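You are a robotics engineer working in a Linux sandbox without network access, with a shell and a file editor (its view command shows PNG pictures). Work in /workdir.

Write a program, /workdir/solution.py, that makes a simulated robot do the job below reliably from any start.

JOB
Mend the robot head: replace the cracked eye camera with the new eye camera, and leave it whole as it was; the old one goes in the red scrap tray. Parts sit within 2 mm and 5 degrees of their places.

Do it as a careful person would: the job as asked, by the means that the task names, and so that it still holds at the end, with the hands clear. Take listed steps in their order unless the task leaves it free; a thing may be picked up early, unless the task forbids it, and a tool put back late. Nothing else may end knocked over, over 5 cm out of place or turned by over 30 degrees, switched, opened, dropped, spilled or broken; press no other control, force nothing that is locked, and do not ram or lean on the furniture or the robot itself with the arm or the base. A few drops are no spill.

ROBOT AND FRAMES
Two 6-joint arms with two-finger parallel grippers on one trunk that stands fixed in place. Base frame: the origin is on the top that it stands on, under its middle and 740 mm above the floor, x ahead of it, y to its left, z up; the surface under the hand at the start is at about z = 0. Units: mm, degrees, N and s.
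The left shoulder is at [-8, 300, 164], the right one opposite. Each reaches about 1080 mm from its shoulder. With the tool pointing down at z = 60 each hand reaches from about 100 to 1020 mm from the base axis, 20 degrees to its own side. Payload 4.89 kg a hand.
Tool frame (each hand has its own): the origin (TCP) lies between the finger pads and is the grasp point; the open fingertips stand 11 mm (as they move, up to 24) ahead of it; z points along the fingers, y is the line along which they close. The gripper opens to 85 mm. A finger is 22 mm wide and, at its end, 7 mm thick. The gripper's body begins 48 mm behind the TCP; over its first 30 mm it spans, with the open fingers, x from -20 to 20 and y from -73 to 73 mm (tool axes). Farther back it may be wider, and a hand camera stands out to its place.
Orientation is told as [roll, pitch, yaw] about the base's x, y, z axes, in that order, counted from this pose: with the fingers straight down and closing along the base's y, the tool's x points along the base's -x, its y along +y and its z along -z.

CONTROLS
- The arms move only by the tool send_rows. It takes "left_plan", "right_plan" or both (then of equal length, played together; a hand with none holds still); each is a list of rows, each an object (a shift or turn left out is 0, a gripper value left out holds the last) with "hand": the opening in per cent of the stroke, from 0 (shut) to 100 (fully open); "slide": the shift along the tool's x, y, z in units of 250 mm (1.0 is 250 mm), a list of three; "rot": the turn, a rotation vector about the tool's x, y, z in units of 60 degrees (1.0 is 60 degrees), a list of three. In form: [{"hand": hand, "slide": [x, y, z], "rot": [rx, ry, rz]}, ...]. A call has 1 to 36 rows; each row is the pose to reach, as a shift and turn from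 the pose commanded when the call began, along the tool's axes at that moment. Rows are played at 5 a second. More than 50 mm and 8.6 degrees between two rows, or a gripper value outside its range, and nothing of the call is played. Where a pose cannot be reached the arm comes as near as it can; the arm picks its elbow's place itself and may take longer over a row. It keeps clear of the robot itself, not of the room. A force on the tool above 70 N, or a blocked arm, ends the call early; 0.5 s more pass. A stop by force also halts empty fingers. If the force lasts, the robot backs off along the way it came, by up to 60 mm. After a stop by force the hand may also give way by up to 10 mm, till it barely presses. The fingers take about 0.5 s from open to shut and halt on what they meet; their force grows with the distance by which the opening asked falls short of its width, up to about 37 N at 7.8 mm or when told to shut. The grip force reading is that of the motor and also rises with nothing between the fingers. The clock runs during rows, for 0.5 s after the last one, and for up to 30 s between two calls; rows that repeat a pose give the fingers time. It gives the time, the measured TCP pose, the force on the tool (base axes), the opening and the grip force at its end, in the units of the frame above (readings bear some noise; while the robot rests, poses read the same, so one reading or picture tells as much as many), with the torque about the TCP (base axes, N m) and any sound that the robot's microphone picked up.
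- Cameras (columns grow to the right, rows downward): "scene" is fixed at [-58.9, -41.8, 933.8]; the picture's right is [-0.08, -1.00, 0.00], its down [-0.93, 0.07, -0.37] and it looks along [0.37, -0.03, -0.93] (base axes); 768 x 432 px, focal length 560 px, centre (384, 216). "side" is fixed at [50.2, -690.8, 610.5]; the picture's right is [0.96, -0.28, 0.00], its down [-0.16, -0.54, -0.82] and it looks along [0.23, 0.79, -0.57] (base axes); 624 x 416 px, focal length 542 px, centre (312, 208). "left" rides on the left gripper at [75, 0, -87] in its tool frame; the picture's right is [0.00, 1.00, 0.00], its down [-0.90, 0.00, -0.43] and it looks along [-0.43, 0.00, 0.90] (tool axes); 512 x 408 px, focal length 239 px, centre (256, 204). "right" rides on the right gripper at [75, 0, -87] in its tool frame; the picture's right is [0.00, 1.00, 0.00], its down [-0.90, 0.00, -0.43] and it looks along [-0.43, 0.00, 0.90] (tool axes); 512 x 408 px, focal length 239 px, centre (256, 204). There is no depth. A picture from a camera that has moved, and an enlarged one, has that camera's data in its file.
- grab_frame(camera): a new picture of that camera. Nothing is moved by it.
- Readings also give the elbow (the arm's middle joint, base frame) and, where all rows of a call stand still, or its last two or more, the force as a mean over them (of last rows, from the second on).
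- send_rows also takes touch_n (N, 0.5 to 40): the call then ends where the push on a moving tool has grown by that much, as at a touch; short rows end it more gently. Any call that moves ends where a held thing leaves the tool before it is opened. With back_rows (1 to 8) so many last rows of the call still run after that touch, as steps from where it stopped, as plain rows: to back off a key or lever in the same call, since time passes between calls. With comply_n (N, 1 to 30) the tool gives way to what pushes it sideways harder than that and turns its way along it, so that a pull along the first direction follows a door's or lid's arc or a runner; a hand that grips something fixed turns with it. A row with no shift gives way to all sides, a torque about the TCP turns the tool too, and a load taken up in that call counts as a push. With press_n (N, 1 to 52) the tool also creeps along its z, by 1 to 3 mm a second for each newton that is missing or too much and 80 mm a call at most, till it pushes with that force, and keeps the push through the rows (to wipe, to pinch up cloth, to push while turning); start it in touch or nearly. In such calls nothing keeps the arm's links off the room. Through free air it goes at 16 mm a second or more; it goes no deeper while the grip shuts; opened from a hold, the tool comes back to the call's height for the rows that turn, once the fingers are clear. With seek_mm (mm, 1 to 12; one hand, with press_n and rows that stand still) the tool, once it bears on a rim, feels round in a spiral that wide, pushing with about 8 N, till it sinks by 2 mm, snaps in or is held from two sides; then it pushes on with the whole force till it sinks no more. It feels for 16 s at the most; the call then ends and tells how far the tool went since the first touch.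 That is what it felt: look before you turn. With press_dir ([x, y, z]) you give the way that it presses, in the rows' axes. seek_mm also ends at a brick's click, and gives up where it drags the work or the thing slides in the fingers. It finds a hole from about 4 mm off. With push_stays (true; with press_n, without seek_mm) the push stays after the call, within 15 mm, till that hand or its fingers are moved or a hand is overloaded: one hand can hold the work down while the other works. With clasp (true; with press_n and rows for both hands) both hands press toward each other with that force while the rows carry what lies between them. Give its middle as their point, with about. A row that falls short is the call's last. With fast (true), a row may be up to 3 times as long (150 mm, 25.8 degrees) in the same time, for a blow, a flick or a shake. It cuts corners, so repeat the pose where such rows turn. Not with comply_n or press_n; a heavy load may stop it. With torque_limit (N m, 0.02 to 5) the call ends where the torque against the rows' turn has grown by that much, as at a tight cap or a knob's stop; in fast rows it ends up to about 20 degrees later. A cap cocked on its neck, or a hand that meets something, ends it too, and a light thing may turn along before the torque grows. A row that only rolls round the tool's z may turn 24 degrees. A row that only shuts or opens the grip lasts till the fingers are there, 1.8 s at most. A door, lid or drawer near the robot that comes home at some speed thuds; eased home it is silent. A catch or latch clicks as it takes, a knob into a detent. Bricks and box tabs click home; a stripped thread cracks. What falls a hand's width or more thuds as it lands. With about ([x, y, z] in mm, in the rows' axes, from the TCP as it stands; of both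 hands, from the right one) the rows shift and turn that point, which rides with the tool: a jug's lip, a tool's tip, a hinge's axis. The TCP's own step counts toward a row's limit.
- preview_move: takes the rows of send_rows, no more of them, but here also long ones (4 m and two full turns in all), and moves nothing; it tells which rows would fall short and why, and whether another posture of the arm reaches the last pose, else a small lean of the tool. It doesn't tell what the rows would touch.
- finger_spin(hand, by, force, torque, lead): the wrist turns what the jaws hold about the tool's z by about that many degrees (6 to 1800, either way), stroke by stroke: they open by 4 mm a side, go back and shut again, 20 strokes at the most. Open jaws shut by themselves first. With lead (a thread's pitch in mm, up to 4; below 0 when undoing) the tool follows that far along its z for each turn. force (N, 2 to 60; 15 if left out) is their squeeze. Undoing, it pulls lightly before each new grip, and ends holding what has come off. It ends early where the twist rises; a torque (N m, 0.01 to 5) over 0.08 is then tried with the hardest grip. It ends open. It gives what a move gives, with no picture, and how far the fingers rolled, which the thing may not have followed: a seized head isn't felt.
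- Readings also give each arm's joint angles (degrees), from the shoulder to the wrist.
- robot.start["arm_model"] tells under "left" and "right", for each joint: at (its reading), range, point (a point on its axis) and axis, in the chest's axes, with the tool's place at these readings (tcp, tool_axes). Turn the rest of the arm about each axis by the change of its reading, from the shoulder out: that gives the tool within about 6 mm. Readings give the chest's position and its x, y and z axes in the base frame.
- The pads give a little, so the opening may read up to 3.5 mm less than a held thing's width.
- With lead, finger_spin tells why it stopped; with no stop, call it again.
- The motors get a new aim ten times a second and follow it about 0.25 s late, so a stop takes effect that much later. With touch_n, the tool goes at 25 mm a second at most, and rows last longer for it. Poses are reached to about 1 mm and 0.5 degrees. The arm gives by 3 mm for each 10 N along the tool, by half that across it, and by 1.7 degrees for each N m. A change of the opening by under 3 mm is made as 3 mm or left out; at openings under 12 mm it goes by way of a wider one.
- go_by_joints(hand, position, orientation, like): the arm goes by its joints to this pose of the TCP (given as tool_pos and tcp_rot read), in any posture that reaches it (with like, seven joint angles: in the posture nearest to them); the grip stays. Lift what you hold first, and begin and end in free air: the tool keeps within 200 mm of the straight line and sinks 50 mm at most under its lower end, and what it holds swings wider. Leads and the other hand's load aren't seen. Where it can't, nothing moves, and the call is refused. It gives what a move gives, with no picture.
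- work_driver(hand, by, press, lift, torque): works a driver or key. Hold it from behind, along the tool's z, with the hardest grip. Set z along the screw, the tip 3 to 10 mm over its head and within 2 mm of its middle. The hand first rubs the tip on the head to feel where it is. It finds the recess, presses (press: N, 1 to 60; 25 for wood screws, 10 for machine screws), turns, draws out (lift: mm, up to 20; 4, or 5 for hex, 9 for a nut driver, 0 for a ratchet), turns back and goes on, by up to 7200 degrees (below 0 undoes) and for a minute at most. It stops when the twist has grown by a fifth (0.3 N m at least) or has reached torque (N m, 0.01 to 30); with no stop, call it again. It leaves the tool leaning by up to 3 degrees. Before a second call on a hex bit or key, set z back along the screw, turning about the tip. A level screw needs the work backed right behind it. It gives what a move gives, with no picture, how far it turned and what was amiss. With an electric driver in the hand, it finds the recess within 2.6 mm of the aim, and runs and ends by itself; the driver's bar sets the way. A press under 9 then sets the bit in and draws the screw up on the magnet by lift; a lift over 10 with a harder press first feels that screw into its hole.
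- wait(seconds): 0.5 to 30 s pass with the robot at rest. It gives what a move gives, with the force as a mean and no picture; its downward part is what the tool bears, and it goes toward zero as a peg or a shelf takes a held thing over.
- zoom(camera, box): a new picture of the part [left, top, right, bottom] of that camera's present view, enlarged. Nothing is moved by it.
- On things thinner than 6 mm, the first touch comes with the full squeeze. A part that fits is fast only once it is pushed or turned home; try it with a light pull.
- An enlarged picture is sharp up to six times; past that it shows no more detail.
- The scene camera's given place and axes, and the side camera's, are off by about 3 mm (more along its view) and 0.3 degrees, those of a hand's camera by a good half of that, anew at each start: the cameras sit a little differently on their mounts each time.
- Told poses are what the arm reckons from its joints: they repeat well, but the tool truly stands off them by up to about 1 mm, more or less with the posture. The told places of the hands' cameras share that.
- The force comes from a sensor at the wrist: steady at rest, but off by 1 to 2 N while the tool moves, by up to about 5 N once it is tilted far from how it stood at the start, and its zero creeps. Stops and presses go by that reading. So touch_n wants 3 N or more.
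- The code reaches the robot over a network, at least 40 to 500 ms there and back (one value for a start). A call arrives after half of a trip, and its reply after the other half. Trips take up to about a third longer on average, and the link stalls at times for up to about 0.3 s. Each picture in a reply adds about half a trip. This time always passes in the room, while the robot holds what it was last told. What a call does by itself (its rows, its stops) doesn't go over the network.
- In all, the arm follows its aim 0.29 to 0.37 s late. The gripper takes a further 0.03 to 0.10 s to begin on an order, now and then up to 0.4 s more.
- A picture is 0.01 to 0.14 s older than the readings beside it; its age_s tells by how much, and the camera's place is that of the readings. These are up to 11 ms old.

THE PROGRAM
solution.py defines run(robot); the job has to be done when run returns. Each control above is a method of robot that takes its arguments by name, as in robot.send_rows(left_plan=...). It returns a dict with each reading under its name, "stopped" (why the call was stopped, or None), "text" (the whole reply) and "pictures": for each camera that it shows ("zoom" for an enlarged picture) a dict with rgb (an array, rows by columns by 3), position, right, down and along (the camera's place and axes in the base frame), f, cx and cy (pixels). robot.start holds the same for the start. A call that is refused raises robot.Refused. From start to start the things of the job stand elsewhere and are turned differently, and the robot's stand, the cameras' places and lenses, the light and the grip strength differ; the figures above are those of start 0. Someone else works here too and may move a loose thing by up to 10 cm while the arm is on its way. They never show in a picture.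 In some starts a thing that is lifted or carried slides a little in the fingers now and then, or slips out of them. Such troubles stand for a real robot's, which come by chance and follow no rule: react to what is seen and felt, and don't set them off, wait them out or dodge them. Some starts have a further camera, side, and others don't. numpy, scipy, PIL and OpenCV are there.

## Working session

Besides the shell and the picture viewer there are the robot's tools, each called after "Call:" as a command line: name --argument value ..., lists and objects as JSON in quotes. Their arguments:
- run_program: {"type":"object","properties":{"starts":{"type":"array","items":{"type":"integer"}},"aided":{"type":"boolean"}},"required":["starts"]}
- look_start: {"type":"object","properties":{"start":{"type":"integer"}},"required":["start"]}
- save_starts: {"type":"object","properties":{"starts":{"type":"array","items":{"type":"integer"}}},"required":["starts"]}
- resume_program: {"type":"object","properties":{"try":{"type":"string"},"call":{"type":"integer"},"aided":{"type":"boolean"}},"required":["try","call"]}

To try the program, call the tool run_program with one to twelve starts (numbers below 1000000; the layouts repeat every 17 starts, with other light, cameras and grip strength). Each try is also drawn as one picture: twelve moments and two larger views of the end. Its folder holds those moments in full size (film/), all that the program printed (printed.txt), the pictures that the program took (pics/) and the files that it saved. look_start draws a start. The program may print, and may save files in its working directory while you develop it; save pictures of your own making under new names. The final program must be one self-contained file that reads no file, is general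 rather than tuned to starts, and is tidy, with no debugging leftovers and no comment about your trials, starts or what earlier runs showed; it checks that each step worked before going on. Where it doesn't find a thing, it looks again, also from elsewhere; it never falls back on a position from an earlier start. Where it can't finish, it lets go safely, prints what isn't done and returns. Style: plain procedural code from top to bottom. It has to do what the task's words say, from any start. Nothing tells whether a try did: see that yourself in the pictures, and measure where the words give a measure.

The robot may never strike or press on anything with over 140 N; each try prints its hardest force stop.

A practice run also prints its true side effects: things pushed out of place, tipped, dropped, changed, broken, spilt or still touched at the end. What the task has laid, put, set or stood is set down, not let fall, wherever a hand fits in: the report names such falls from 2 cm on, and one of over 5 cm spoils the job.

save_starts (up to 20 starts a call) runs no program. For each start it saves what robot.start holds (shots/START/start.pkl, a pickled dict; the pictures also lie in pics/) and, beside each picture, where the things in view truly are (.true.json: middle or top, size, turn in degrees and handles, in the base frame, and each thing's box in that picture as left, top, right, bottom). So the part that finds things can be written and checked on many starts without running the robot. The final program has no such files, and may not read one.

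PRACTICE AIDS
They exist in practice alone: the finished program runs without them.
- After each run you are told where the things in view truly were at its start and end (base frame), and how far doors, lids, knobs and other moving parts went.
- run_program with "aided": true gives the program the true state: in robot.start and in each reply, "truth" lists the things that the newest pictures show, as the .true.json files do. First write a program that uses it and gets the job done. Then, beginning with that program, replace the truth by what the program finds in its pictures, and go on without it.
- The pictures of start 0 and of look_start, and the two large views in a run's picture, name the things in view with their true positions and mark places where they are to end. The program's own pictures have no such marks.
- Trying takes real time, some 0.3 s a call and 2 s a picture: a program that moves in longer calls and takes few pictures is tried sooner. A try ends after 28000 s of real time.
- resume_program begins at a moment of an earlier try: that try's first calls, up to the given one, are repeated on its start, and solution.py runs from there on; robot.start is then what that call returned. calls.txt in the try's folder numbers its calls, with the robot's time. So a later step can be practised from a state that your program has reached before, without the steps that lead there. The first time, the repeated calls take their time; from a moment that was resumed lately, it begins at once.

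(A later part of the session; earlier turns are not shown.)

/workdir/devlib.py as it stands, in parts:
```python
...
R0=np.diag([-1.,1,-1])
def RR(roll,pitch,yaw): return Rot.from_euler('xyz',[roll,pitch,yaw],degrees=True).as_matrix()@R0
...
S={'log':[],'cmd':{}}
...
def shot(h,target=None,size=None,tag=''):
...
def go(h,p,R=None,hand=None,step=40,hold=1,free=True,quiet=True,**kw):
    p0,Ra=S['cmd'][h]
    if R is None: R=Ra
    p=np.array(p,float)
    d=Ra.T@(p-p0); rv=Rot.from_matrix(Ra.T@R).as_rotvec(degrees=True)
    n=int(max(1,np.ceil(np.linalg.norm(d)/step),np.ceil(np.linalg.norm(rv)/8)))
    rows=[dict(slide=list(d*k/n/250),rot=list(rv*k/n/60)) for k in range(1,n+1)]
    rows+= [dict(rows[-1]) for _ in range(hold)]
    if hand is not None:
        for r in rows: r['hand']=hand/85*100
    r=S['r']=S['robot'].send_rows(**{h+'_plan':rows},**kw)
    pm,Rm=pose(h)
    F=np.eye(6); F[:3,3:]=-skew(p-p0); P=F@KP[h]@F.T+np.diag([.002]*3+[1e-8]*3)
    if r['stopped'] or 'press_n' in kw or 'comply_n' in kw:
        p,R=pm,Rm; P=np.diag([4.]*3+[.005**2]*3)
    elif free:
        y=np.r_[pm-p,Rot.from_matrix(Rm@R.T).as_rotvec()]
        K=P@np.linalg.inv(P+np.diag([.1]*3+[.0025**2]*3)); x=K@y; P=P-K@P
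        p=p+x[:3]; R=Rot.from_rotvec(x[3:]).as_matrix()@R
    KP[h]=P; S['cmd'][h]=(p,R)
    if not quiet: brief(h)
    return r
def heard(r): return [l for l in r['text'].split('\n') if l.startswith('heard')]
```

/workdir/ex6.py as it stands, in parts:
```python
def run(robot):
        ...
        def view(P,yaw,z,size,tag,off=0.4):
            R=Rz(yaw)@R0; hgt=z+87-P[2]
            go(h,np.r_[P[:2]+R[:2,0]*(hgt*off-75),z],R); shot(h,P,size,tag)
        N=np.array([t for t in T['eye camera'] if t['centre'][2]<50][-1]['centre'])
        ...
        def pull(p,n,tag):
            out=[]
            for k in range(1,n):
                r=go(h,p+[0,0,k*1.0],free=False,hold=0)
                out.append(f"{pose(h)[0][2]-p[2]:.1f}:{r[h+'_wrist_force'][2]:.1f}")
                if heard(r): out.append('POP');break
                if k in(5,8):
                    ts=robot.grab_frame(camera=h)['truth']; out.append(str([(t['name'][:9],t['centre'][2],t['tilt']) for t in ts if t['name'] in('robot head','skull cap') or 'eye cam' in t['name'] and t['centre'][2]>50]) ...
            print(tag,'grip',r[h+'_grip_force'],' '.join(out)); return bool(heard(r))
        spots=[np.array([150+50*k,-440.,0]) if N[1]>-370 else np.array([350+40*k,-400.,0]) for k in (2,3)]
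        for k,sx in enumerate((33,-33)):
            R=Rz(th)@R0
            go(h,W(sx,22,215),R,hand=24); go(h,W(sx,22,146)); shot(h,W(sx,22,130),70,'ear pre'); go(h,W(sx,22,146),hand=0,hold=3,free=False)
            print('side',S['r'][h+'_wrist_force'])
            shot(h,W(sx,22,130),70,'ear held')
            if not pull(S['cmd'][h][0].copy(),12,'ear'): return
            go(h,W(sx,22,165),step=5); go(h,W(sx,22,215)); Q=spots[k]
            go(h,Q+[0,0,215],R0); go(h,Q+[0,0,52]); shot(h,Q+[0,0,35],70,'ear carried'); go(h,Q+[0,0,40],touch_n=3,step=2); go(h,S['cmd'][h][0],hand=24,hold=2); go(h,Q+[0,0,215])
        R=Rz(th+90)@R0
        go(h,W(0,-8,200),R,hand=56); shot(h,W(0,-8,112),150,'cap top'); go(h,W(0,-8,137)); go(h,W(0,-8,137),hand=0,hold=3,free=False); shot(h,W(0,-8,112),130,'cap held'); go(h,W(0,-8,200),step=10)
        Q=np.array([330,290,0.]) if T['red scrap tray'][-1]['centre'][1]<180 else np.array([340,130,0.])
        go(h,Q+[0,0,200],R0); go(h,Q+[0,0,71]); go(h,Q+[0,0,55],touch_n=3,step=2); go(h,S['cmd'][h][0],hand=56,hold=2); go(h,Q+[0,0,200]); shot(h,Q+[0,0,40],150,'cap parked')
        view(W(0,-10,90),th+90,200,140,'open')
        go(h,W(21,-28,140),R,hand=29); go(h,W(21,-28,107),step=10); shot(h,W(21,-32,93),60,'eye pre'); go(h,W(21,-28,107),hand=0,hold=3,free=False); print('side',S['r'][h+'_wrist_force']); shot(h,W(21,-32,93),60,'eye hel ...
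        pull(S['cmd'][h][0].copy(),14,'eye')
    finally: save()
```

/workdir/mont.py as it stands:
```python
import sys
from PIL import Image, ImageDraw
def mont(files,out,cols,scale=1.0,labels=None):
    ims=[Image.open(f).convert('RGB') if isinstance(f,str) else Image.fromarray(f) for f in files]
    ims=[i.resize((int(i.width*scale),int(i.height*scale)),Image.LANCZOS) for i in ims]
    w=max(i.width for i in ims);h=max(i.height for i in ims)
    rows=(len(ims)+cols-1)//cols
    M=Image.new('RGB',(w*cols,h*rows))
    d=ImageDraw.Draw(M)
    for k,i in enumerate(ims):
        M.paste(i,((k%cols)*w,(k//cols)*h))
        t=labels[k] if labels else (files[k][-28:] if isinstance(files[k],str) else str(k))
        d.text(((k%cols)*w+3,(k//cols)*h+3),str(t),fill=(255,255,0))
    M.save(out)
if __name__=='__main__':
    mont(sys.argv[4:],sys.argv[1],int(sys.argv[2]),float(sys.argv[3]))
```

Call:
run_program --starts '[0,1,3,7]' --aided true

```text
start 0: the program ran to its end; ended at 43 s after 35 calls; force stops 0; side effects: head ear is still touched; picture: runs/010_start0/film.png
truly, at the start (base frame, mm): robot head middle [233.0, -79.0, 56.0], turned -137.0 degrees; skull cap middle [248.0, -96.0, 101.0], turned -137.0 degrees; eye camera middle [241.0, -56.0, 89.0], turned -137.0 degrees; eye camera middle [221.0, -233.0, 14.0], turned 172.0 degrees; pointed ear middle [288.0, -89.0, 127.0], turned -137.0 degrees; pointed ear middle [239.0, -134.0, 127.0], turned -137.0 degrees; cracked eye camera middle [210.0, -85.0, 89.0], turned -137.0 degrees; head scrap top [284.0, 137.0, 4.0], turned -87.0 degrees; spare eye board middle [283.0, -278.0, 14.0], turned -98.0 degrees; head leaflet middle [583.0, -33.0, 133.0], turned -82.0 degrees;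 red scrap tray middle [284.0, 137.0, 14.0], turned -87.0 degrees
truly, at the end (base frame, mm): robot head middle [233.0, -79.0, 56.0], turned -137.0 degrees; skull cap middle [248.0, -96.0, 101.0], turned -137.0 degrees; eye camera middle [241.0, -56.0, 89.0], turned -137.0 degrees; eye camera middle [221.0, -233.0, 14.0], turned 172.0 degrees; pointed ear middle [287.0, -89.0, 127.0], turned -137.0 degrees; pointed ear middle [239.0, -134.0, 138.0], turned -137.0 degrees; cracked eye camera middle [210.0, -85.0, 89.0], turned -137.0 degrees; head scrap top [284.0, 137.0, 4.0], turned -87.0 degrees; spare eye board middle [283.0, -278.0, 14.0], turned -98.0 degrees; red scrap tray middle [284.0, 137.0, 14.0], turned -87.0 degrees; head leaflet middle [583.0, -33.0, 133.0], turned -82.0 degrees
side [0.3, 0.1, 0.6]
ear grip 37.2 1.3:0.5 2.2:-0.6 3.2:-0.4 4.2:-0.2 5.1:-0.6 [('robot hea', 56.0, 0), ('skull cap', 101.0, 0), ('eye camer', 89.0, 0), ('cracked e', 89.0, 0)] 6.0:-0.4 7.0:-0.4 8.0:-0.5 [('robot hea', 56.0, 0), ('skull cap', 101.0, 0), ('eye camer', 89.0, 0), ('cracked e', 89.0, 0)] 9.0:-0.8 9.9:-0.5 10.9:-0.8

start 1: the program ran to its end; ended at 66 s after 52 calls; force stops 0; side effects: none; picture: runs/010_start1/film.png
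truly, at the start (base frame, mm): robot head middle [174.0, -3.0, 56.0], turned -105.0 degrees; skull cap middle [196.0, -9.0, 101.0], turned -105.0 degrees; eye camera middle [169.0, 20.0, 89.0], turned -105.0 degrees; eye camera middle [192.0, -218.0, 23.0], turned -139.0 degrees; pointed ear middle [226.0, 17.0, 127.0], turned -105.0 degrees; pointed ear middle [209.0, -47.0, 127.0], turned -105.0 degrees; cracked eye camera middle [158.0, -21.0, 89.0], turned -105.0 degrees; head scrap top [246.0, 233.0, 4.0], turned -121.0 degrees; head leaflet middle [545.0, 61.0, 133.0], turned -87.0 degrees; spare eye board middle [227.0, -175.0, 14.0], turned -118.0 degrees; red scrap tray middle [246.0, 233.0, 14.0], turned -121.0 degrees; leg controller chassis middle [540.0, 0.0, 645.0], turned 0.0 degrees; green blade fuse middle [478.0, -156.0, 628.0], turned -90.0 degrees; red blade fuse middle [478.0, -212.0, 628.0], turned -90.0 degrees; fuse and relay board middle [540.0, -240.0, 614.0], turned -90.0 degrees
truly, at the end (base frame, mm): robot head middle [174.0, -3.0, 56.0], turned -105.0 degrees; skull cap middle [196.0, -9.0, 101.0], turned -105.0 degrees; eye camera middle [169.0, 20.0, 89.0], turned -105.0 degrees; eye camera middle [192.0, -218.0, 23.0], turned -139.0 degrees; pointed ear middle [226.0, 17.0, 127.0], turned -105.0 degrees; pointed ear middle [255.0, -358.0, 6.0], turned -11.0 degrees; cracked eye camera middle [158.0, -21.0, 89.0], turned -105.0 degrees; head scrap top [246.0, 233.0, 4.0], turned -121.0 degrees; red scrap tray middle [246.0, 233.0, 14.0], turned -121.0 degrees; spare eye board middle [227.0, -175.0, 14.0], turned -118.0 degrees; head leaflet middle [545.0, 61.0, 133.0], turned -87.0 degrees
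side [2.4, -0.6, -0.6]
ear grip 36.7 0.5:-0.7 0.5:-4.3 0.5:-7.3 3.7:-0.4 POP
side [1.1, -0.2, -0.8]
ear grip 30.0 10.0:-0.7 10.8:-1.0 12.0:-0.9 12.8:-0.9 13.9:-1.3 [('robot hea', 56.0, 0), ('skull cap', 101.0, 0), ('eye camer', 89.0, 0), ('cracked e', 89.0, 0)] 15.0:-0.9 15.9:-0.6 16.9:-0.9 [('robot hea', 56.0, 0), ('skull cap', 101.0, 0), ('eye camer', 89.0, 0), ('cracked e', 89.0, 0)] 17.8:-1.3 18.8:-1.0 20.0:-0.7

start 3: the program ran to its end; ended at 82 s after 50 calls; force stops 0; side effects: none; picture: runs/010_start3/film.png
truly, at the start (base frame, mm): robot head middle [248.0, -67.0, 56.0], turned -45.0 degrees; skull cap middle [265.0, -51.0, 101.0], turned -45.0 degrees; eye camera middle [226.0, -60.0, 89.0], turned -45.0 degrees; eye camera middle [203.0, -220.0, 15.0], turned -163.0 degrees; pointed ear middle [257.0, -12.0, 127.0], turned -45.0 degrees; pointed ear middle [304.0, -58.0, 127.0], turned -45.0 degrees; cracked eye camera middle [256.0, -89.0, 89.0], turned -45.0 degrees; head scrap top [244.0, 135.0, 4.0], turned -94.0 degrees; red scrap tray middle [244.0, 135.0, 14.0], turned -94.0 degrees; spare eye board middle [283.0, -244.0, 14.0], turned -89.0 degrees; head leaflet middle [587.0, -121.0, 133.0], turned -78.0 degrees
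truly, at the end (base frame, mm): robot head middle [249.0, -67.0, 56.0], turned -45.0 degrees; skull cap middle [265.0, -51.0, 101.0], turned -45.0 degrees; eye camera middle [226.0, -60.0, 89.0], turned -45.0 degrees; eye camera middle [203.0, -220.0, 15.0], turned -163.0 degrees; pointed ear middle [257.0, -12.0, 127.0], turned -45.0 degrees; pointed ear middle [255.0, -399.0, 27.0], turned -4.0 degrees; cracked eye camera middle [256.0, -89.0, 89.0], turned -45.0 degrees; head scrap top [244.0, 135.0, 4.0], turned -94.0 degrees; red scrap tray middle [244.0, 135.0, 14.0], turned -94.0 degrees; spare eye board middle [283.0, -244.0, 14.0], turned -89.0 degrees; head leaflet middle [587.0, -121.0, 133.0], turned -78.0 degrees
side [0.5, -0.4, 0.3]
ear grip 31.8 0.0:-2.9 2.1:0.8 POP
side [-0.2, -0.8, -0.3]
ear grip 25.7 12.8:-0.1 14.0:-0.8 14.8:-0.9 16.0:-0.6 17.0:-0.3 [('robot hea', 56.0, 0), ('skull cap', 101.0, 0), ('eye camer', 89.0, 0), ('cracked e', 89.0, 0)] 17.9:-0.1 18.8:-0.6 19.8:-0.2 [('robot hea', 56.0, 0), ('skull cap', 101.0, 0), ('eye camer', 89.0, 0), ('cracked e', 89.0, 0)] 20.8:-0.1 21.7:-0.6 22.7:-0.2

start 7: the program ran to its end; ended at 40 s after 35 calls; force stops 2, the hardest at 80 N; side effects: none; picture: runs/010_start7/film.png
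truly, at the start (base frame, mm): robot head middle [239.0, -4.0, 56.0], turned -92.0 degrees; skull cap middle [262.0, -4.0, 101.0], turned -92.0 degrees; eye camera middle [229.0, 18.0, 89.0], turned -92.0 degrees; eye camera middle [131.0, -263.0, 13.0], turned -161.0 degrees; pointed ear middle [285.0, 28.0, 127.0], turned -92.0 degrees; pointed ear middle [283.0, -38.0, 127.0], turned -92.0 degrees; cracked eye camera middle [227.0, -24.0, 89.0], turned -92.0 degrees; head scrap top [153.0, 168.0, 4.0], turned -68.0 degrees; head leaflet middle [523.0, -4.0, 133.0], turned -87.0 degrees; spare eye board middle [199.0, -217.0, 14.0], turned -83.0 degrees; red scrap tray middle [153.0, 168.0, 14.0], turned -68.0 degrees; fuse and relay board middle [490.0, -240.0, 614.0], turned -90.0 degrees
truly, at the end (base frame, mm): robot head middle [239.0, -4.0, 56.0], turned -92.0 degrees; skull cap middle [262.0, -4.0, 101.0], turned -92.0 degrees; eye camera middle [229.0, 18.0, 89.0], turned -92.0 degrees; eye camera middle [131.0, -263.0, 13.0], turned -161.0 degrees; pointed ear middle [285.0, 28.0, 127.0], turned -92.0 degrees; pointed ear middle [283.0, -38.0, 127.0], turned -92.0 degrees; cracked eye camera middle [227.0, -24.0, 89.0], turned -92.0 degrees; head scrap top [153.0, 168.0, 4.0], turned -68.0 degrees; head leaflet middle [523.0, -4.0, 133.0], turned -87.0 degrees; spare eye board middle [199.0, -217.0, 14.0], turned -83.0 degrees; red scrap tray middle [153.0, 168.0, 14.0], turned -68.0 degrees
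side [-0.3, -1.3, 3.5]
ear grip 30.8 0.1:0.8 1.1:0.0 2.1:-0.3 3.2:-0.5 4.1:-0.3 [('robot hea', 56.0, 0), ('skull cap', 101.0, 0), ('eye camer', 89.0, 0), ('cracked e', 89.0, 0)] 5.0:-0.5 6.1:-0.3 7.1:-0.5 [('robot hea', 56.0, 0), ('skull cap', 101.0, 0), ('eye camer', 89.0, 0), ('cracked e', 89.0, 0)] 8.1:-0.6 9.1:-0.4 9.9:-0.5
```

```bash
cd /workdir; cat runs/010_start7/calls.txt | tr '\n' ';' | cut -c1-900; ls runs/010_start7/film; python3 - <<'E'
import pickle,numpy as np
from mont import mont
L=pickle.load(open('runs/010_start7/log.pkl','rb'))
for e in L: print(e['tag'],e['read']['right_tool_pos'],e['read']['right_tcp_rot'],np.round(e['cmd']['right'][0]),e['read']['stopped'],e['read']['left_tool_pos'],e['read']['right_joint angles'])
L=pickle.load(open('runs/010_start0/log.pkl','rb'))
print([l for l in L[-1]['read']['text'].split('\n') if 'heard' in l])
E
```

```text
1 2.1 s send_rows;2 4.1 s send_rows;3 4.2 s grab_frame;4 6.6 s send_rows;5 6.7 s grab_frame;6 9.1 s send_rows;7 9.2 s zoom;8 12.1 s send_rows;9 12.2 s zoom;10 15.0 s send_rows;11 15.1 s zoom;12 19.5 s send_rows;13 19.6 s zoom;14 22.2 s send_rows;15 22.3 s zoom;16 25.2 s send_rows;17 25.3 s zoom;18 26.9 s send_rows;19 28.1 s send_rows;20 28.2 s zoom;21 29.4 s send_rows;22 29.5 s zoom;23 30.5 s send_rows;24 31.4 s send_rows;25 32.4 s send_rows;26 33.4 s send_rows;27 34.3 s send_rows;28 34.4 s grab_frame;29 35.4 s send_rows;30 36.4 s send_rows;31 37.3 s send_rows;32 37.4 s grab_frame;33 38.4 s send_rows;34 39.4 s send_rows;35 40.4 s send_rows;
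00_0s.png
01_7s.png
02_7s.png
03_12s.png
04_20s.png
05_20s.png
06_25s.png
07_25s.png
08_30s.png
09_36s.png
10_36s.png
11_40s.png
over [239.7, -249.9, 261.7] [0.1, 0.0, 0.0] [ 240. -250.  262.] None [329.8, 429.4, 262.0] [10.5, -41.9, 0.0, 128.5, 86.7, 89.9, 10.5]
over [239.7, -0.0, 261.8] [0.0, 0.1, 0.1] [240.  -0. 262.] None [329.7, 429.7, 262.0] [49.7, -6.3, 0.0, 108.5, 102.1, 90.0, 49.7]
new [135.8, -253.4, 199.3] [-0.1, -0.3, 61.0] [ 120. -277.  192.] None [329.7, 429.5, 262.0] [18.2, -59.1, 0.0, 140.5, 81.7, 89.9, -42.8]
new [118.1, -236.7, 197.4] [-0.5, 0.1, -7.4] [ 103. -255.  191.] None [329.7, 429.5, 262.0] [28.8, -55.4, 0.0, 140.3, 84.6, 90.3, 36.3]
new [137.2, -217.6, 196.2] [-0.2, -0.4, -76.4] [ 123. -230.  191.] None [329.7, 429.5, 262.0] [31.3, -48.7, 0.0, 139.6, 90.5, 90.3, 107.7]
head [281.1, -14.1, 232.6] [0.0, 0.6, 52.1] [256. -15. 230.] None [329.7, 429.5, 262.0] [44.6, -4.1, 0.0, 110.8, 106.0, 90.0, -7.5]
head [266.3, -1.5, 232.8] [-0.3, 0.3, -6.0] [246.  -3. 230.] None [329.7, 429.5, 262.0] [47.0, -3.6, 0.0, 110.3, 106.3, 89.9, 53.1]
head [268.6, 9.5, 231.8] [-0.7, 0.0, -75.2] [253.   8. 230.] None [329.7, 429.5, 262.0] [47.6, -2.0, 0.0, 108.9, 106.3, 89.7, 122.8]
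ear pre [295.8, -37.5, 177.9] [-0.7, -0.5, -94.6] [296. -38. 178.] stopped in row 3 (right hand): the force on the tool passed its limit at 70 N (the readings are from after the stop); the commanded pose is now the measured one [329.7, 429.6, 262.0] [40.9, -3.0, 0.0, 118.3, 114.4, 89.8, 135.4]
ear held [287.6, -36.8, 177.9] [-0.4, -0.2, -94.4] [288. -37. 178.] stopped in row 3 (right hand): the force on the tool passed its limit at 80 N (the readings are from after the stop); the commanded pose is now the measured one [329.7, 429.6, 262.0] [41.7, -3.8, 0.0, 119.1, 114.9, 89.8, 136.2]
['heard: pop']
```

View /workdir/runs/010_start7/film.png

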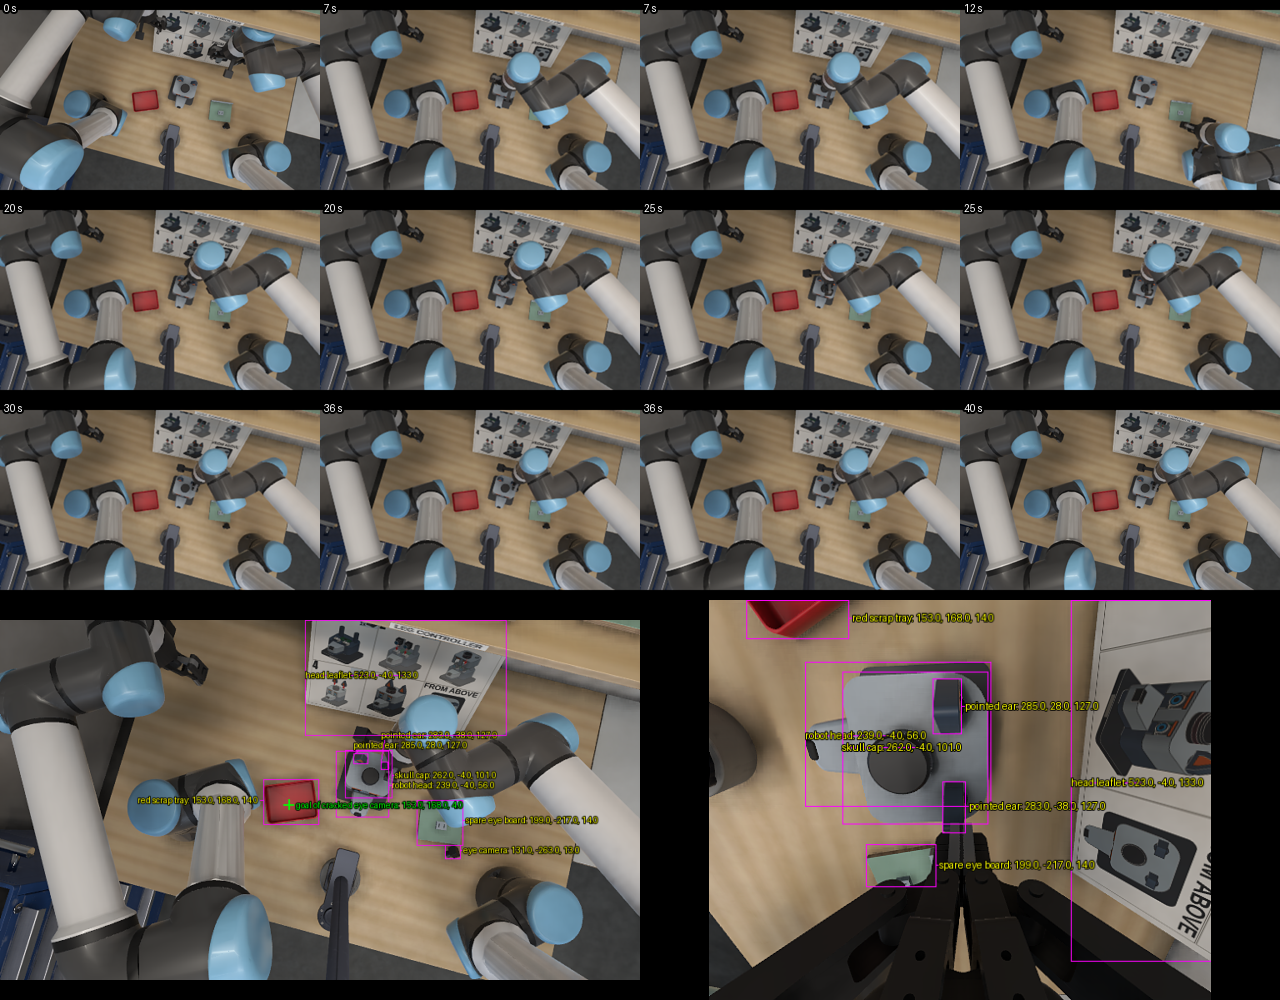

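```bash
cd /workdir
python3 - <<'E'
s=open('devlib.py').read()
s=s.replace("if r['stopped'] or 'press_n' in kw or 'comply_n' in kw:\n","short=free and np.linalg.norm(pm-p)>2.5\n    if short and not r['stopped']: print('SHORT',np.round(p),np.round(pm),[l for l in r['text'].split('\\n') if not l.startswith(('left_','right_','t:','chest','left j','right j'))])\n    if short or r['stopped'] or 'press_n' in kw or 'comply_n' in kw:\n")
open('devlib.py','w').write(s)
s=open('ex6.py').read()
s=s.replace("go(h,np.r_[P[:2]+R[:2,0]*(hgt*off-75),z],R); shot(h,P,size,tag)",
"""q=P[:2]+R[:2,0]*(hgt*off-75); d=q-[60,-420]; n=np.linalg.norm(d)
            if n<215: q=np.array([60,-420])+d*215/n
            go(h,np.r_[q,z],R); shot(h,P,size,tag)""")
s=s.replace("        spots=[np.array([150+50*k,-440.,0]) if N[1]>-370 else np.array([350+40*k,-400.,0]) for k in (2,3)]\n",
"""        obs=[(O[:2],125),(N[:2],25),(np.array(T['spare eye board'][-1]['centre'][:2]),78),(np.array(T['red scrap tray'][-1]['centre'][:2]),85),(np.array([60,-420]),220),(np.array([60,420]),150)]
        def spot(rad):
            g=np.array([[x,y] for x in range(150,381,10) for y in range(-480,330,10)],float)
            cl=np.min([np.linalg.norm(g-c,axis=1)-r for c,r in obs],0)
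            q=g[np.argmin(np.linalg.norm(g-O[:2],axis=1)+1000*(cl<rad))]; obs.append((q,rad)); return np.r_[q,0]
        spots=[spot(50),spot(50)]; QC=spot(80)
        def rows(ps):
            p0,Ra=S['cmd'][h]
            return [dict(slide=list(Ra.T@(np.array(p)-p0)/250),rot=list(Rot.from_matrix(Ra.T@R).as_rotvec(degrees=True)/60)) for p,R in ps]
        r=robot.preview_move(right_plan=rows([([200,-250,200],R0),([131,-263,200],R0),([131,-263,30],R0),([131,-263,200],R0),([100,0,200],R0)])); print(r)
""")
s=s.replace("Q=np.array([330,290,0.]) if T['red scrap tray'][-1]['centre'][1]<180 else np.array([340,130,0.])","Q=QC")
s=s.replace("print('side',S['r'][h+'_wrist_force'])\n            shot","print('side',S['r'][h+'_wrist_force'],heard(S['r'])); hp=heard(S['r'])\n            shot")
s=s.replace("if not pull(S['cmd'][h][0].copy(),12,'ear'): return","if not hp and not pull(S['cmd'][h][0].copy(),12,'ear'): return")
s=s.replace("go(h,Q+[0,0,215],R0); go(h,Q+[0,0,52]);","go(h,Q+[0,0,215],R0); go(h,Q+[0,0,52],RR(18*k*(1 if int(O[0])%2 else -1),0,0));")
s=s.replace("go(h,Q+[0,0,40],touch_n=3,step=2); go(h,S['cmd'][h][0],hand=24,hold=2); go(h,Q+[0,0,215])","go(h,Q+[0,0,38],touch_n=3,step=2); go(h,S['cmd'][h][0],hand=24+40*k,hold=2); go(h,Q+[0,0,190],R0,hand=85)\n            for yaw in (50,-50): view(Q+[0,0,15],yaw,190,110,'ear parked')\n            go(h,np.r_[S['cmd'][h][0][:2],215])")
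open('ex6.py','w').write(s)
E
cat devlib.py ex6.py > solution.py
```

```text
(no output)
```

Call:
run_program --starts '[0,1,3,5,7,9,12,13,14,16]' --aided true

```text
start 0: the program ran to its end; ended at 122 s after 80 calls; force stops 0; side effects: head eye cracked is still touched; picture: runs/011_start0/film.png
truly, at the start (base frame, mm): robot head middle [233.0, -79.0, 56.0], turned -137.0 degrees; skull cap middle [248.0, -96.0, 101.0], turned -137.0 degrees; eye camera middle [241.0, -56.0, 89.0], turned -137.0 degrees; eye camera middle [221.0, -233.0, 14.0], turned 172.0 degrees; pointed ear middle [288.0, -89.0, 127.0], turned -137.0 degrees; pointed ear middle [239.0, -134.0, 127.0], turned -137.0 degrees; cracked eye camera middle [210.0, -85.0, 89.0], turned -137.0 degrees; head scrap top [284.0, 137.0, 4.0], turned -87.0 degrees; spare eye board middle [283.0, -278.0, 14.0], turned -98.0 degrees; head leaflet middle [583.0, -33.0, 133.0], turned -82.0 degrees; red scrap tray middle [284.0, 137.0, 14.0], turned -87.0 degrees
truly, at the end (base frame, mm): robot head middle [233.0, -79.0, 56.0], turned -137.0 degrees; skull cap middle [379.0, -410.0, 29.0], turned -90.0 degrees; eye camera middle [241.0, -56.0, 89.0], turned -137.0 degrees; eye camera middle [221.0, -233.0, 14.0], turned 172.0 degrees; pointed ear middle [150.0, 57.0, 6.0], turned 4.0 degrees; pointed ear middle [370.0, 30.0, 27.0], turned 0.0 degrees; cracked eye camera middle [210.0, -85.0, 95.0], turned -137.0 degrees; head scrap top [284.0, 137.0, 4.0], turned -87.0 degrees; spare eye board middle [283.0, -278.0, 14.0], turned -98.0 degrees; red scrap tray middle [284.0, 137.0, 14.0], turned -87.0 degrees; head leaflet middle [583.0, -33.0, 133.0], turned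 -82.0 degrees
{'stopped': None, 'text': "right hand would fall short: row 3, 4 (row 3: the arm would meet the robot's body; short by 133.0 mm and 0.0 degrees; another posture of the arm reaches the last pose)", 'right hand would fall short': "row 3, 4 (row 3: the arm would meet the robot's body; short by 133.0 mm and 0.0 degrees; another posture of the arm reaches the last pose)", 'truth': [{'name': 'robot head', 'centre': [233.0, -79.0, 56.0], 'size': [130.0, 164.0, 112.0], 'yaw': -137.0, 'tilt': 0, 'foot_top_z': [0.0, 112.0]}, {'name': 'skull cap', 'centre': [248.0, -96.0, 101.0], 'size': [104.0, 92.0, 59.0], 'yaw': -137.0, 'tilt': 0, 'foot_top_z': [72.0, 131.0]}, {'name': 'eye camera', 'centre': [241.0, -56.0, 89.0], 'size': [24.0, 30.0, 31.0], 'yaw': -137.0, 'tilt': 0, 'foot_top_z': [73.0, 104.0]}, {'name': 'eye camera', 'centre': [221.0, -233.0, 14.0], 'size': [24.0, 30.0, 31.0], 'yaw': 172.0, 'tilt': 73, 'foot_top_z': [-8.0, 35.0]}, {'name': 'pointed ear', 'centre': [288.0, -89.0, 127.0], 'size': [30.0, 13.0, 53.0], 'yaw': -137.0, 'tilt': 0, 'foot_top_z': [100.0, 154.0]}, {'name': 'pointed ear', 'centre': [239.0, -134.0, 127.0], 'size': [30.0, 13.0, 53.0], 'yaw': -137.0, 'tilt': 0, 'foot_top_z': [100.0, 154.0]}, {'name': 'cracked eye camera', 'centre': [210.0, -85.0, 89.0], 'size': [24.0, 30.0, 31.0], 'yaw': -137.0, 'tilt': 0, 'foot_top_z': [73.0, 104.0]}, {'name': 'head scrap', 'top': [284.0, 137.0, 4.0], 'size': [124.0, 94.0], 'yaw': -87.0}, {'name': 'spare eye board', 'centre': [283.0, -278.0, 14.0], 'size': [110.0, 100.0, 27.0], 'yaw': -98.0, 'tilt': 0, 'foot_top_z': [0.0, 27.0]}, {'name': 'red scrap tray', 'centre': [284.0, 137.0, 14.0], 'size': [130.0, 100.0, 28.0], 'yaw': -87.0, 'tilt': 0, 'foot_top_z': [0.0, 28.0]}, {'name': 'head leaflet', 'centre': [583.0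, -33.0, 133.0], 'size': [420.0, 193.0, 265.0], 'yaw': -82.0, 'tilt': 0, 'foot_top_z': [0.0, 265.0]}], 'pictures': {}}
side [-0.1, 0.0, 0.7] ['heard: pop']
side [1.7, -2.6, 0.6] []
ear grip 36.5 0.2:-3.0 2.3:-0.5 POP
side [0.1, 0.1, 0.8]
eye grip 36.4 0.2:-2.8 0.7:-4.6 1.4:-4.6 2.9:-8.1 6.8:1.2 POP

start 1: the program ran to its end; ended at 113 s after 87 calls; force stops 0; side effects: head eye cracked is still touched; picture: runs/011_start1/film.png
truly, at the start (base frame, mm): robot head middle [174.0, -3.0, 56.0], turned -105.0 degrees; skull cap middle [196.0, -9.0, 101.0], turned -105.0 degrees; eye camera middle [169.0, 20.0, 89.0], turned -105.0 degrees; eye camera middle [192.0, -218.0, 23.0], turned -139.0 degrees; pointed ear middle [226.0, 17.0, 127.0], turned -105.0 degrees; pointed ear middle [209.0, -47.0, 127.0], turned -105.0 degrees; cracked eye camera middle [158.0, -21.0, 89.0], turned -105.0 degrees; head scrap top [246.0, 233.0, 4.0], turned -121.0 degrees; head leaflet middle [545.0, 61.0, 133.0], turned -87.0 degrees; spare eye board middle [227.0, -175.0, 14.0], turned -118.0 degrees; red scrap tray middle [246.0, 233.0, 14.0], turned -121.0 degrees; leg controller chassis middle [540.0, 0.0, 645.0], turned 0.0 degrees; green blade fuse middle [478.0, -156.0, 628.0], turned -90.0 degrees; red blade fuse middle [478.0, -212.0, 628.0], turned -90.0 degrees; fuse and relay board middle [540.0, -240.0, 614.0], turned -90.0 degrees
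truly, at the end (base frame, mm): robot head middle [174.0, -3.0, 56.0], turned -105.0 degrees; skull cap middle [388.0, -220.0, 29.0], turned -90.0 degrees; eye camera middle [169.0, 20.0, 89.0], turned -105.0 degrees; eye camera middle [192.0, -218.0, 23.0], turned -139.0 degrees; pointed ear middle [352.0, 87.0, 6.0], turned 1.0 degrees; pointed ear middle [369.0, -30.0, 27.0], turned 0.0 degrees; cracked eye camera middle [158.0, -21.0, 96.0], turned -105.0 degrees; head scrap top [246.0, 233.0, 4.0], turned -121.0 degrees; spare eye board middle [227.0, -175.0, 14.0], turned -118.0 degrees; red scrap tray middle [246.0, 233.0, 14.0], turned -121.0 degrees; head leaflet middle [545.0, 61.0, 133.0], turned -87.0 degrees
{'stopped': None, 'text': "right hand would fall short: row 3, 4 (row 3: the arm would meet the robot's body; short by 133.0 mm and 0.0 degrees; another posture of the arm reaches the last pose)", 'right hand would fall short': "row 3, 4 (row 3: the arm would meet the robot's body; short by 133.0 mm and 0.0 degrees; another posture of the arm reaches the last pose)", 'truth': [{'name': 'robot head', 'centre': [174.0, -3.0, 56.0], 'size': [130.0, 164.0, 112.0], 'yaw': -105.0, 'tilt': 0, 'foot_top_z': [0.0, 112.0]}, {'name': 'skull cap', 'centre': [196.0, -9.0, 101.0], 'size': [104.0, 92.0, 59.0], 'yaw': -105.0, 'tilt': 0, 'foot_top_z': [72.0, 131.0]}, {'name': 'eye camera', 'centre': [169.0, 20.0, 89.0], 'size': [24.0, 30.0, 31.0], 'yaw': -105.0, 'tilt': 0, 'foot_top_z': [73.0, 104.0]}, {'name': 'eye camera', 'centre': [192.0, -218.0, 23.0], 'size': [24.0, 30.0, 31.0], 'yaw': -139.0, 'tilt': 90, 'foot_top_z': [11.0, 35.0]}, {'name': 'pointed ear', 'centre': [226.0, 17.0, 127.0], 'size': [30.0, 13.0, 53.0], 'yaw': -105.0, 'tilt': 0, 'foot_top_z': [100.0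, 154.0]}, {'name': 'pointed ear', 'centre': [209.0, -47.0, 127.0], 'size': [30.0, 13.0, 53.0], 'yaw': -105.0, 'tilt': 0, 'foot_top_z': [100.0, 154.0]}, {'name': 'cracked eye camera', 'centre': [158.0, -21.0, 89.0], 'size': [24.0, 30.0, 31.0], 'yaw': -105.0, 'tilt': 0, 'foot_top_z': [73.0, 104.0]}, {'name': 'head scrap', 'top': [246.0, 233.0, 4.0], 'size': [124.0, 94.0], 'yaw': -121.0}, {'name': 'spare eye board', 'centre': [227.0, -175.0, 14.0], 'size': [110.0, 100.0, 27.0], 'yaw': -118.0, 'tilt': 0, 'foot_top_z': [0.0, 27.0]}, {'name': 'red scrap tray', 'centre': [246.0, 233.0, 14.0], 'size': [130.0, 100.0, 28.0], 'yaw': -121.0, 'tilt': 0, 'foot_top_z': [0.0, 28.0]}, {'name': 'head leaflet', 'centre': [545.0, 61.0, 133.0], 'size': [420.0, 193.0, 265.0], 'yaw': -87.0, 'tilt': 0, 'foot_top_z': [0.0, 265.0]}], 'pictures': {}}
side [0.9, -0.7, -0.4] []
ear grip 37.0 -0.2:-0.9 -0.2:-3.1 2.9:-0.7 POP
side [0.5, -0.3, 2.8] []
ear grip 37.6 0.7:0.1 0.7:-3.0 0.7:-6.3 3.9:-0.7 POP
side [0.3, -0.5, -0.2]
eye grip 37.0 -0.1:-3.7 0.4:-5.6 1.6:-6.0 2.7:-8.5 3.4:-8.4 [('robot hea', 56.0, 0), ('skull cap', 29.0, 0), ('eye camer', 89.0, 0), ('cracked e', 92.0, 0)] 7.4:2.1 POP

start 3: the program ran to its end; ended at 140 s after 84 calls; force stops 0; side effects: head eye cracked is still touched; picture: runs/011_start3/film.png
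truly, at the start (base frame, mm): robot head middle [248.0, -67.0, 56.0], turned -45.0 degrees; skull cap middle [265.0, -51.0, 101.0], turned -45.0 degrees; eye camera middle [226.0, -60.0, 89.0], turned -45.0 degrees; eye camera middle [203.0, -220.0, 15.0], turned -163.0 degrees; pointed ear middle [257.0, -12.0, 127.0], turned -45.0 degrees; pointed ear middle [304.0, -58.0, 127.0], turned -45.0 degrees; cracked eye camera middle [256.0, -89.0, 89.0], turned -45.0 degrees; head scrap top [244.0, 135.0, 4.0], turned -94.0 degrees; red scrap tray middle [244.0, 135.0, 14.0], turned -94.0 degrees; spare eye board middle [283.0, -244.0, 14.0], turned -89.0 degrees; head leaflet middle [587.0, -121.0, 133.0], turned -78.0 degrees
truly, at the end (base frame, mm): robot head middle [248.0, -67.0, 56.0], turned -45.0 degrees; skull cap middle [389.0, -370.0, 29.0], turned -90.0 degrees; eye camera middle [226.0, -60.0, 89.0], turned -45.0 degrees; eye camera middle [203.0, -220.0, 15.0], turned -163.0 degrees; pointed ear middle [369.0, 197.0, 6.0], turned 10.0 degrees; pointed ear middle [380.0, 90.0, 27.0], turned 0.0 degrees; cracked eye camera middle [256.0, -89.0, 95.0], turned -45.0 degrees; head scrap top [244.0, 135.0, 4.0], turned -94.0 degrees; spare eye board middle [283.0, -244.0, 14.0], turned -89.0 degrees; red scrap tray middle [244.0, 135.0, 14.0], turned -94.0 degrees; head leaflet middle [587.0, -121.0, 133.0], turned -78.0 degrees
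{'stopped': None, 'text': "right hand would fall short: row 3, 4 (row 3: the arm would meet the robot's body; short by 133.0 mm and 0.0 degrees; another posture of the arm reaches the last pose)", 'right hand would fall short': "row 3, 4 (row 3: the arm would meet the robot's body; short by 133.0 mm and 0.0 degrees; another posture of the arm reaches the last pose)", 'truth': [{'name': 'robot head', 'centre': [248.0, -67.0, 56.0], 'size': [130.0, 164.0, 112.0], 'yaw': -45.0, 'tilt': 0, 'foot_top_z': [0.0, 112.0]}, {'name': 'skull cap', 'centre': [265.0, -51.0, 101.0], 'size': [104.0, 92.0, 59.0], 'yaw': -45.0, 'tilt': 0, 'foot_top_z': [72.0, 131.0]}, {'name': 'eye camera', 'centre': [226.0, -60.0, 89.0], 'size': [24.0, 30.0, 31.0], 'yaw': -45.0, 'tilt': 0, 'foot_top_z': [73.0, 104.0]}, {'name': 'eye camera', 'centre': [203.0, -220.0, 15.0], 'size': [24.0, 30.0, 31.0], 'yaw': -163.0, 'tilt': 90, 'foot_top_z': [0.0, 30.0]}, {'name': 'pointed ear', 'centre': [257.0, -12.0, 127.0], 'size': [30.0, 13.0, 53.0], 'yaw': -45.0, 'tilt': 0, 'foot_top_z': [100.0, 154.0]}, {'name': 'pointed ear', 'centre': [304.0, -58.0, 127.0], 'size': [30.0, 13.0, 53.0], 'yaw': -45.0, 'tilt': 0, 'foot_top_z': [100.0, 154.0]}, {'name': 'cracked eye camera', 'centre': [256.0, -89.0, 89.0], 'size': [24.0, 30.0, 31.0], 'yaw': -45.0, 'tilt': 0, 'foot_top_z': [73.0, 104.0]}, {'name': 'head scrap', 'top': [244.0, 135.0, 4.0], 'size': [124.0, 94.0], 'yaw': -94.0}, {'name': 'red scrap tray', 'centre': [244.0, 135.0, 14.0], 'size': [130.0, 100.0, 28.0], 'yaw': -94.0, 'tilt': 0, 'foot_top_z': [0.0, 28.0]}, {'name': 'spare eye board', 'centre': [283.0, -244.0, 14.0], 'size': [110.0, 100.0, 27.0], 'yaw': -89.0, 'tilt': 0, 'foot_top_z': [0.0, 27.0]}, {'name': 'head leaflet', 'centre': [587.0, -121.0, 133.0], 'size':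 [420.0, 193.0, 265.0], 'yaw': -78.0, 'tilt': 0, 'foot_top_z': [0.0, 265.0]}], 'pictures': {}}
side [0.3, -0.2, 0.8] []
ear grip 31.4 0.8:0.8 0.8:-2.3 0.8:-6.1 3.8:-0.3 POP
side [-1.6, -1.8, 0.8] []
ear grip 32.3 0.2:-2.5 1.9:-0.2 POP
side [-2.5, 0.4, 0.2]
eye grip 32.0 0.0:-3.0 0.7:-5.2 2.0:-5.1 3.0:-7.8 6.8:3.6 POP

start 5: the program ran to its end; ended at 69 s after 57 calls; force stops 0; side effects: head ear is still touched; picture: runs/011_start5/film.png
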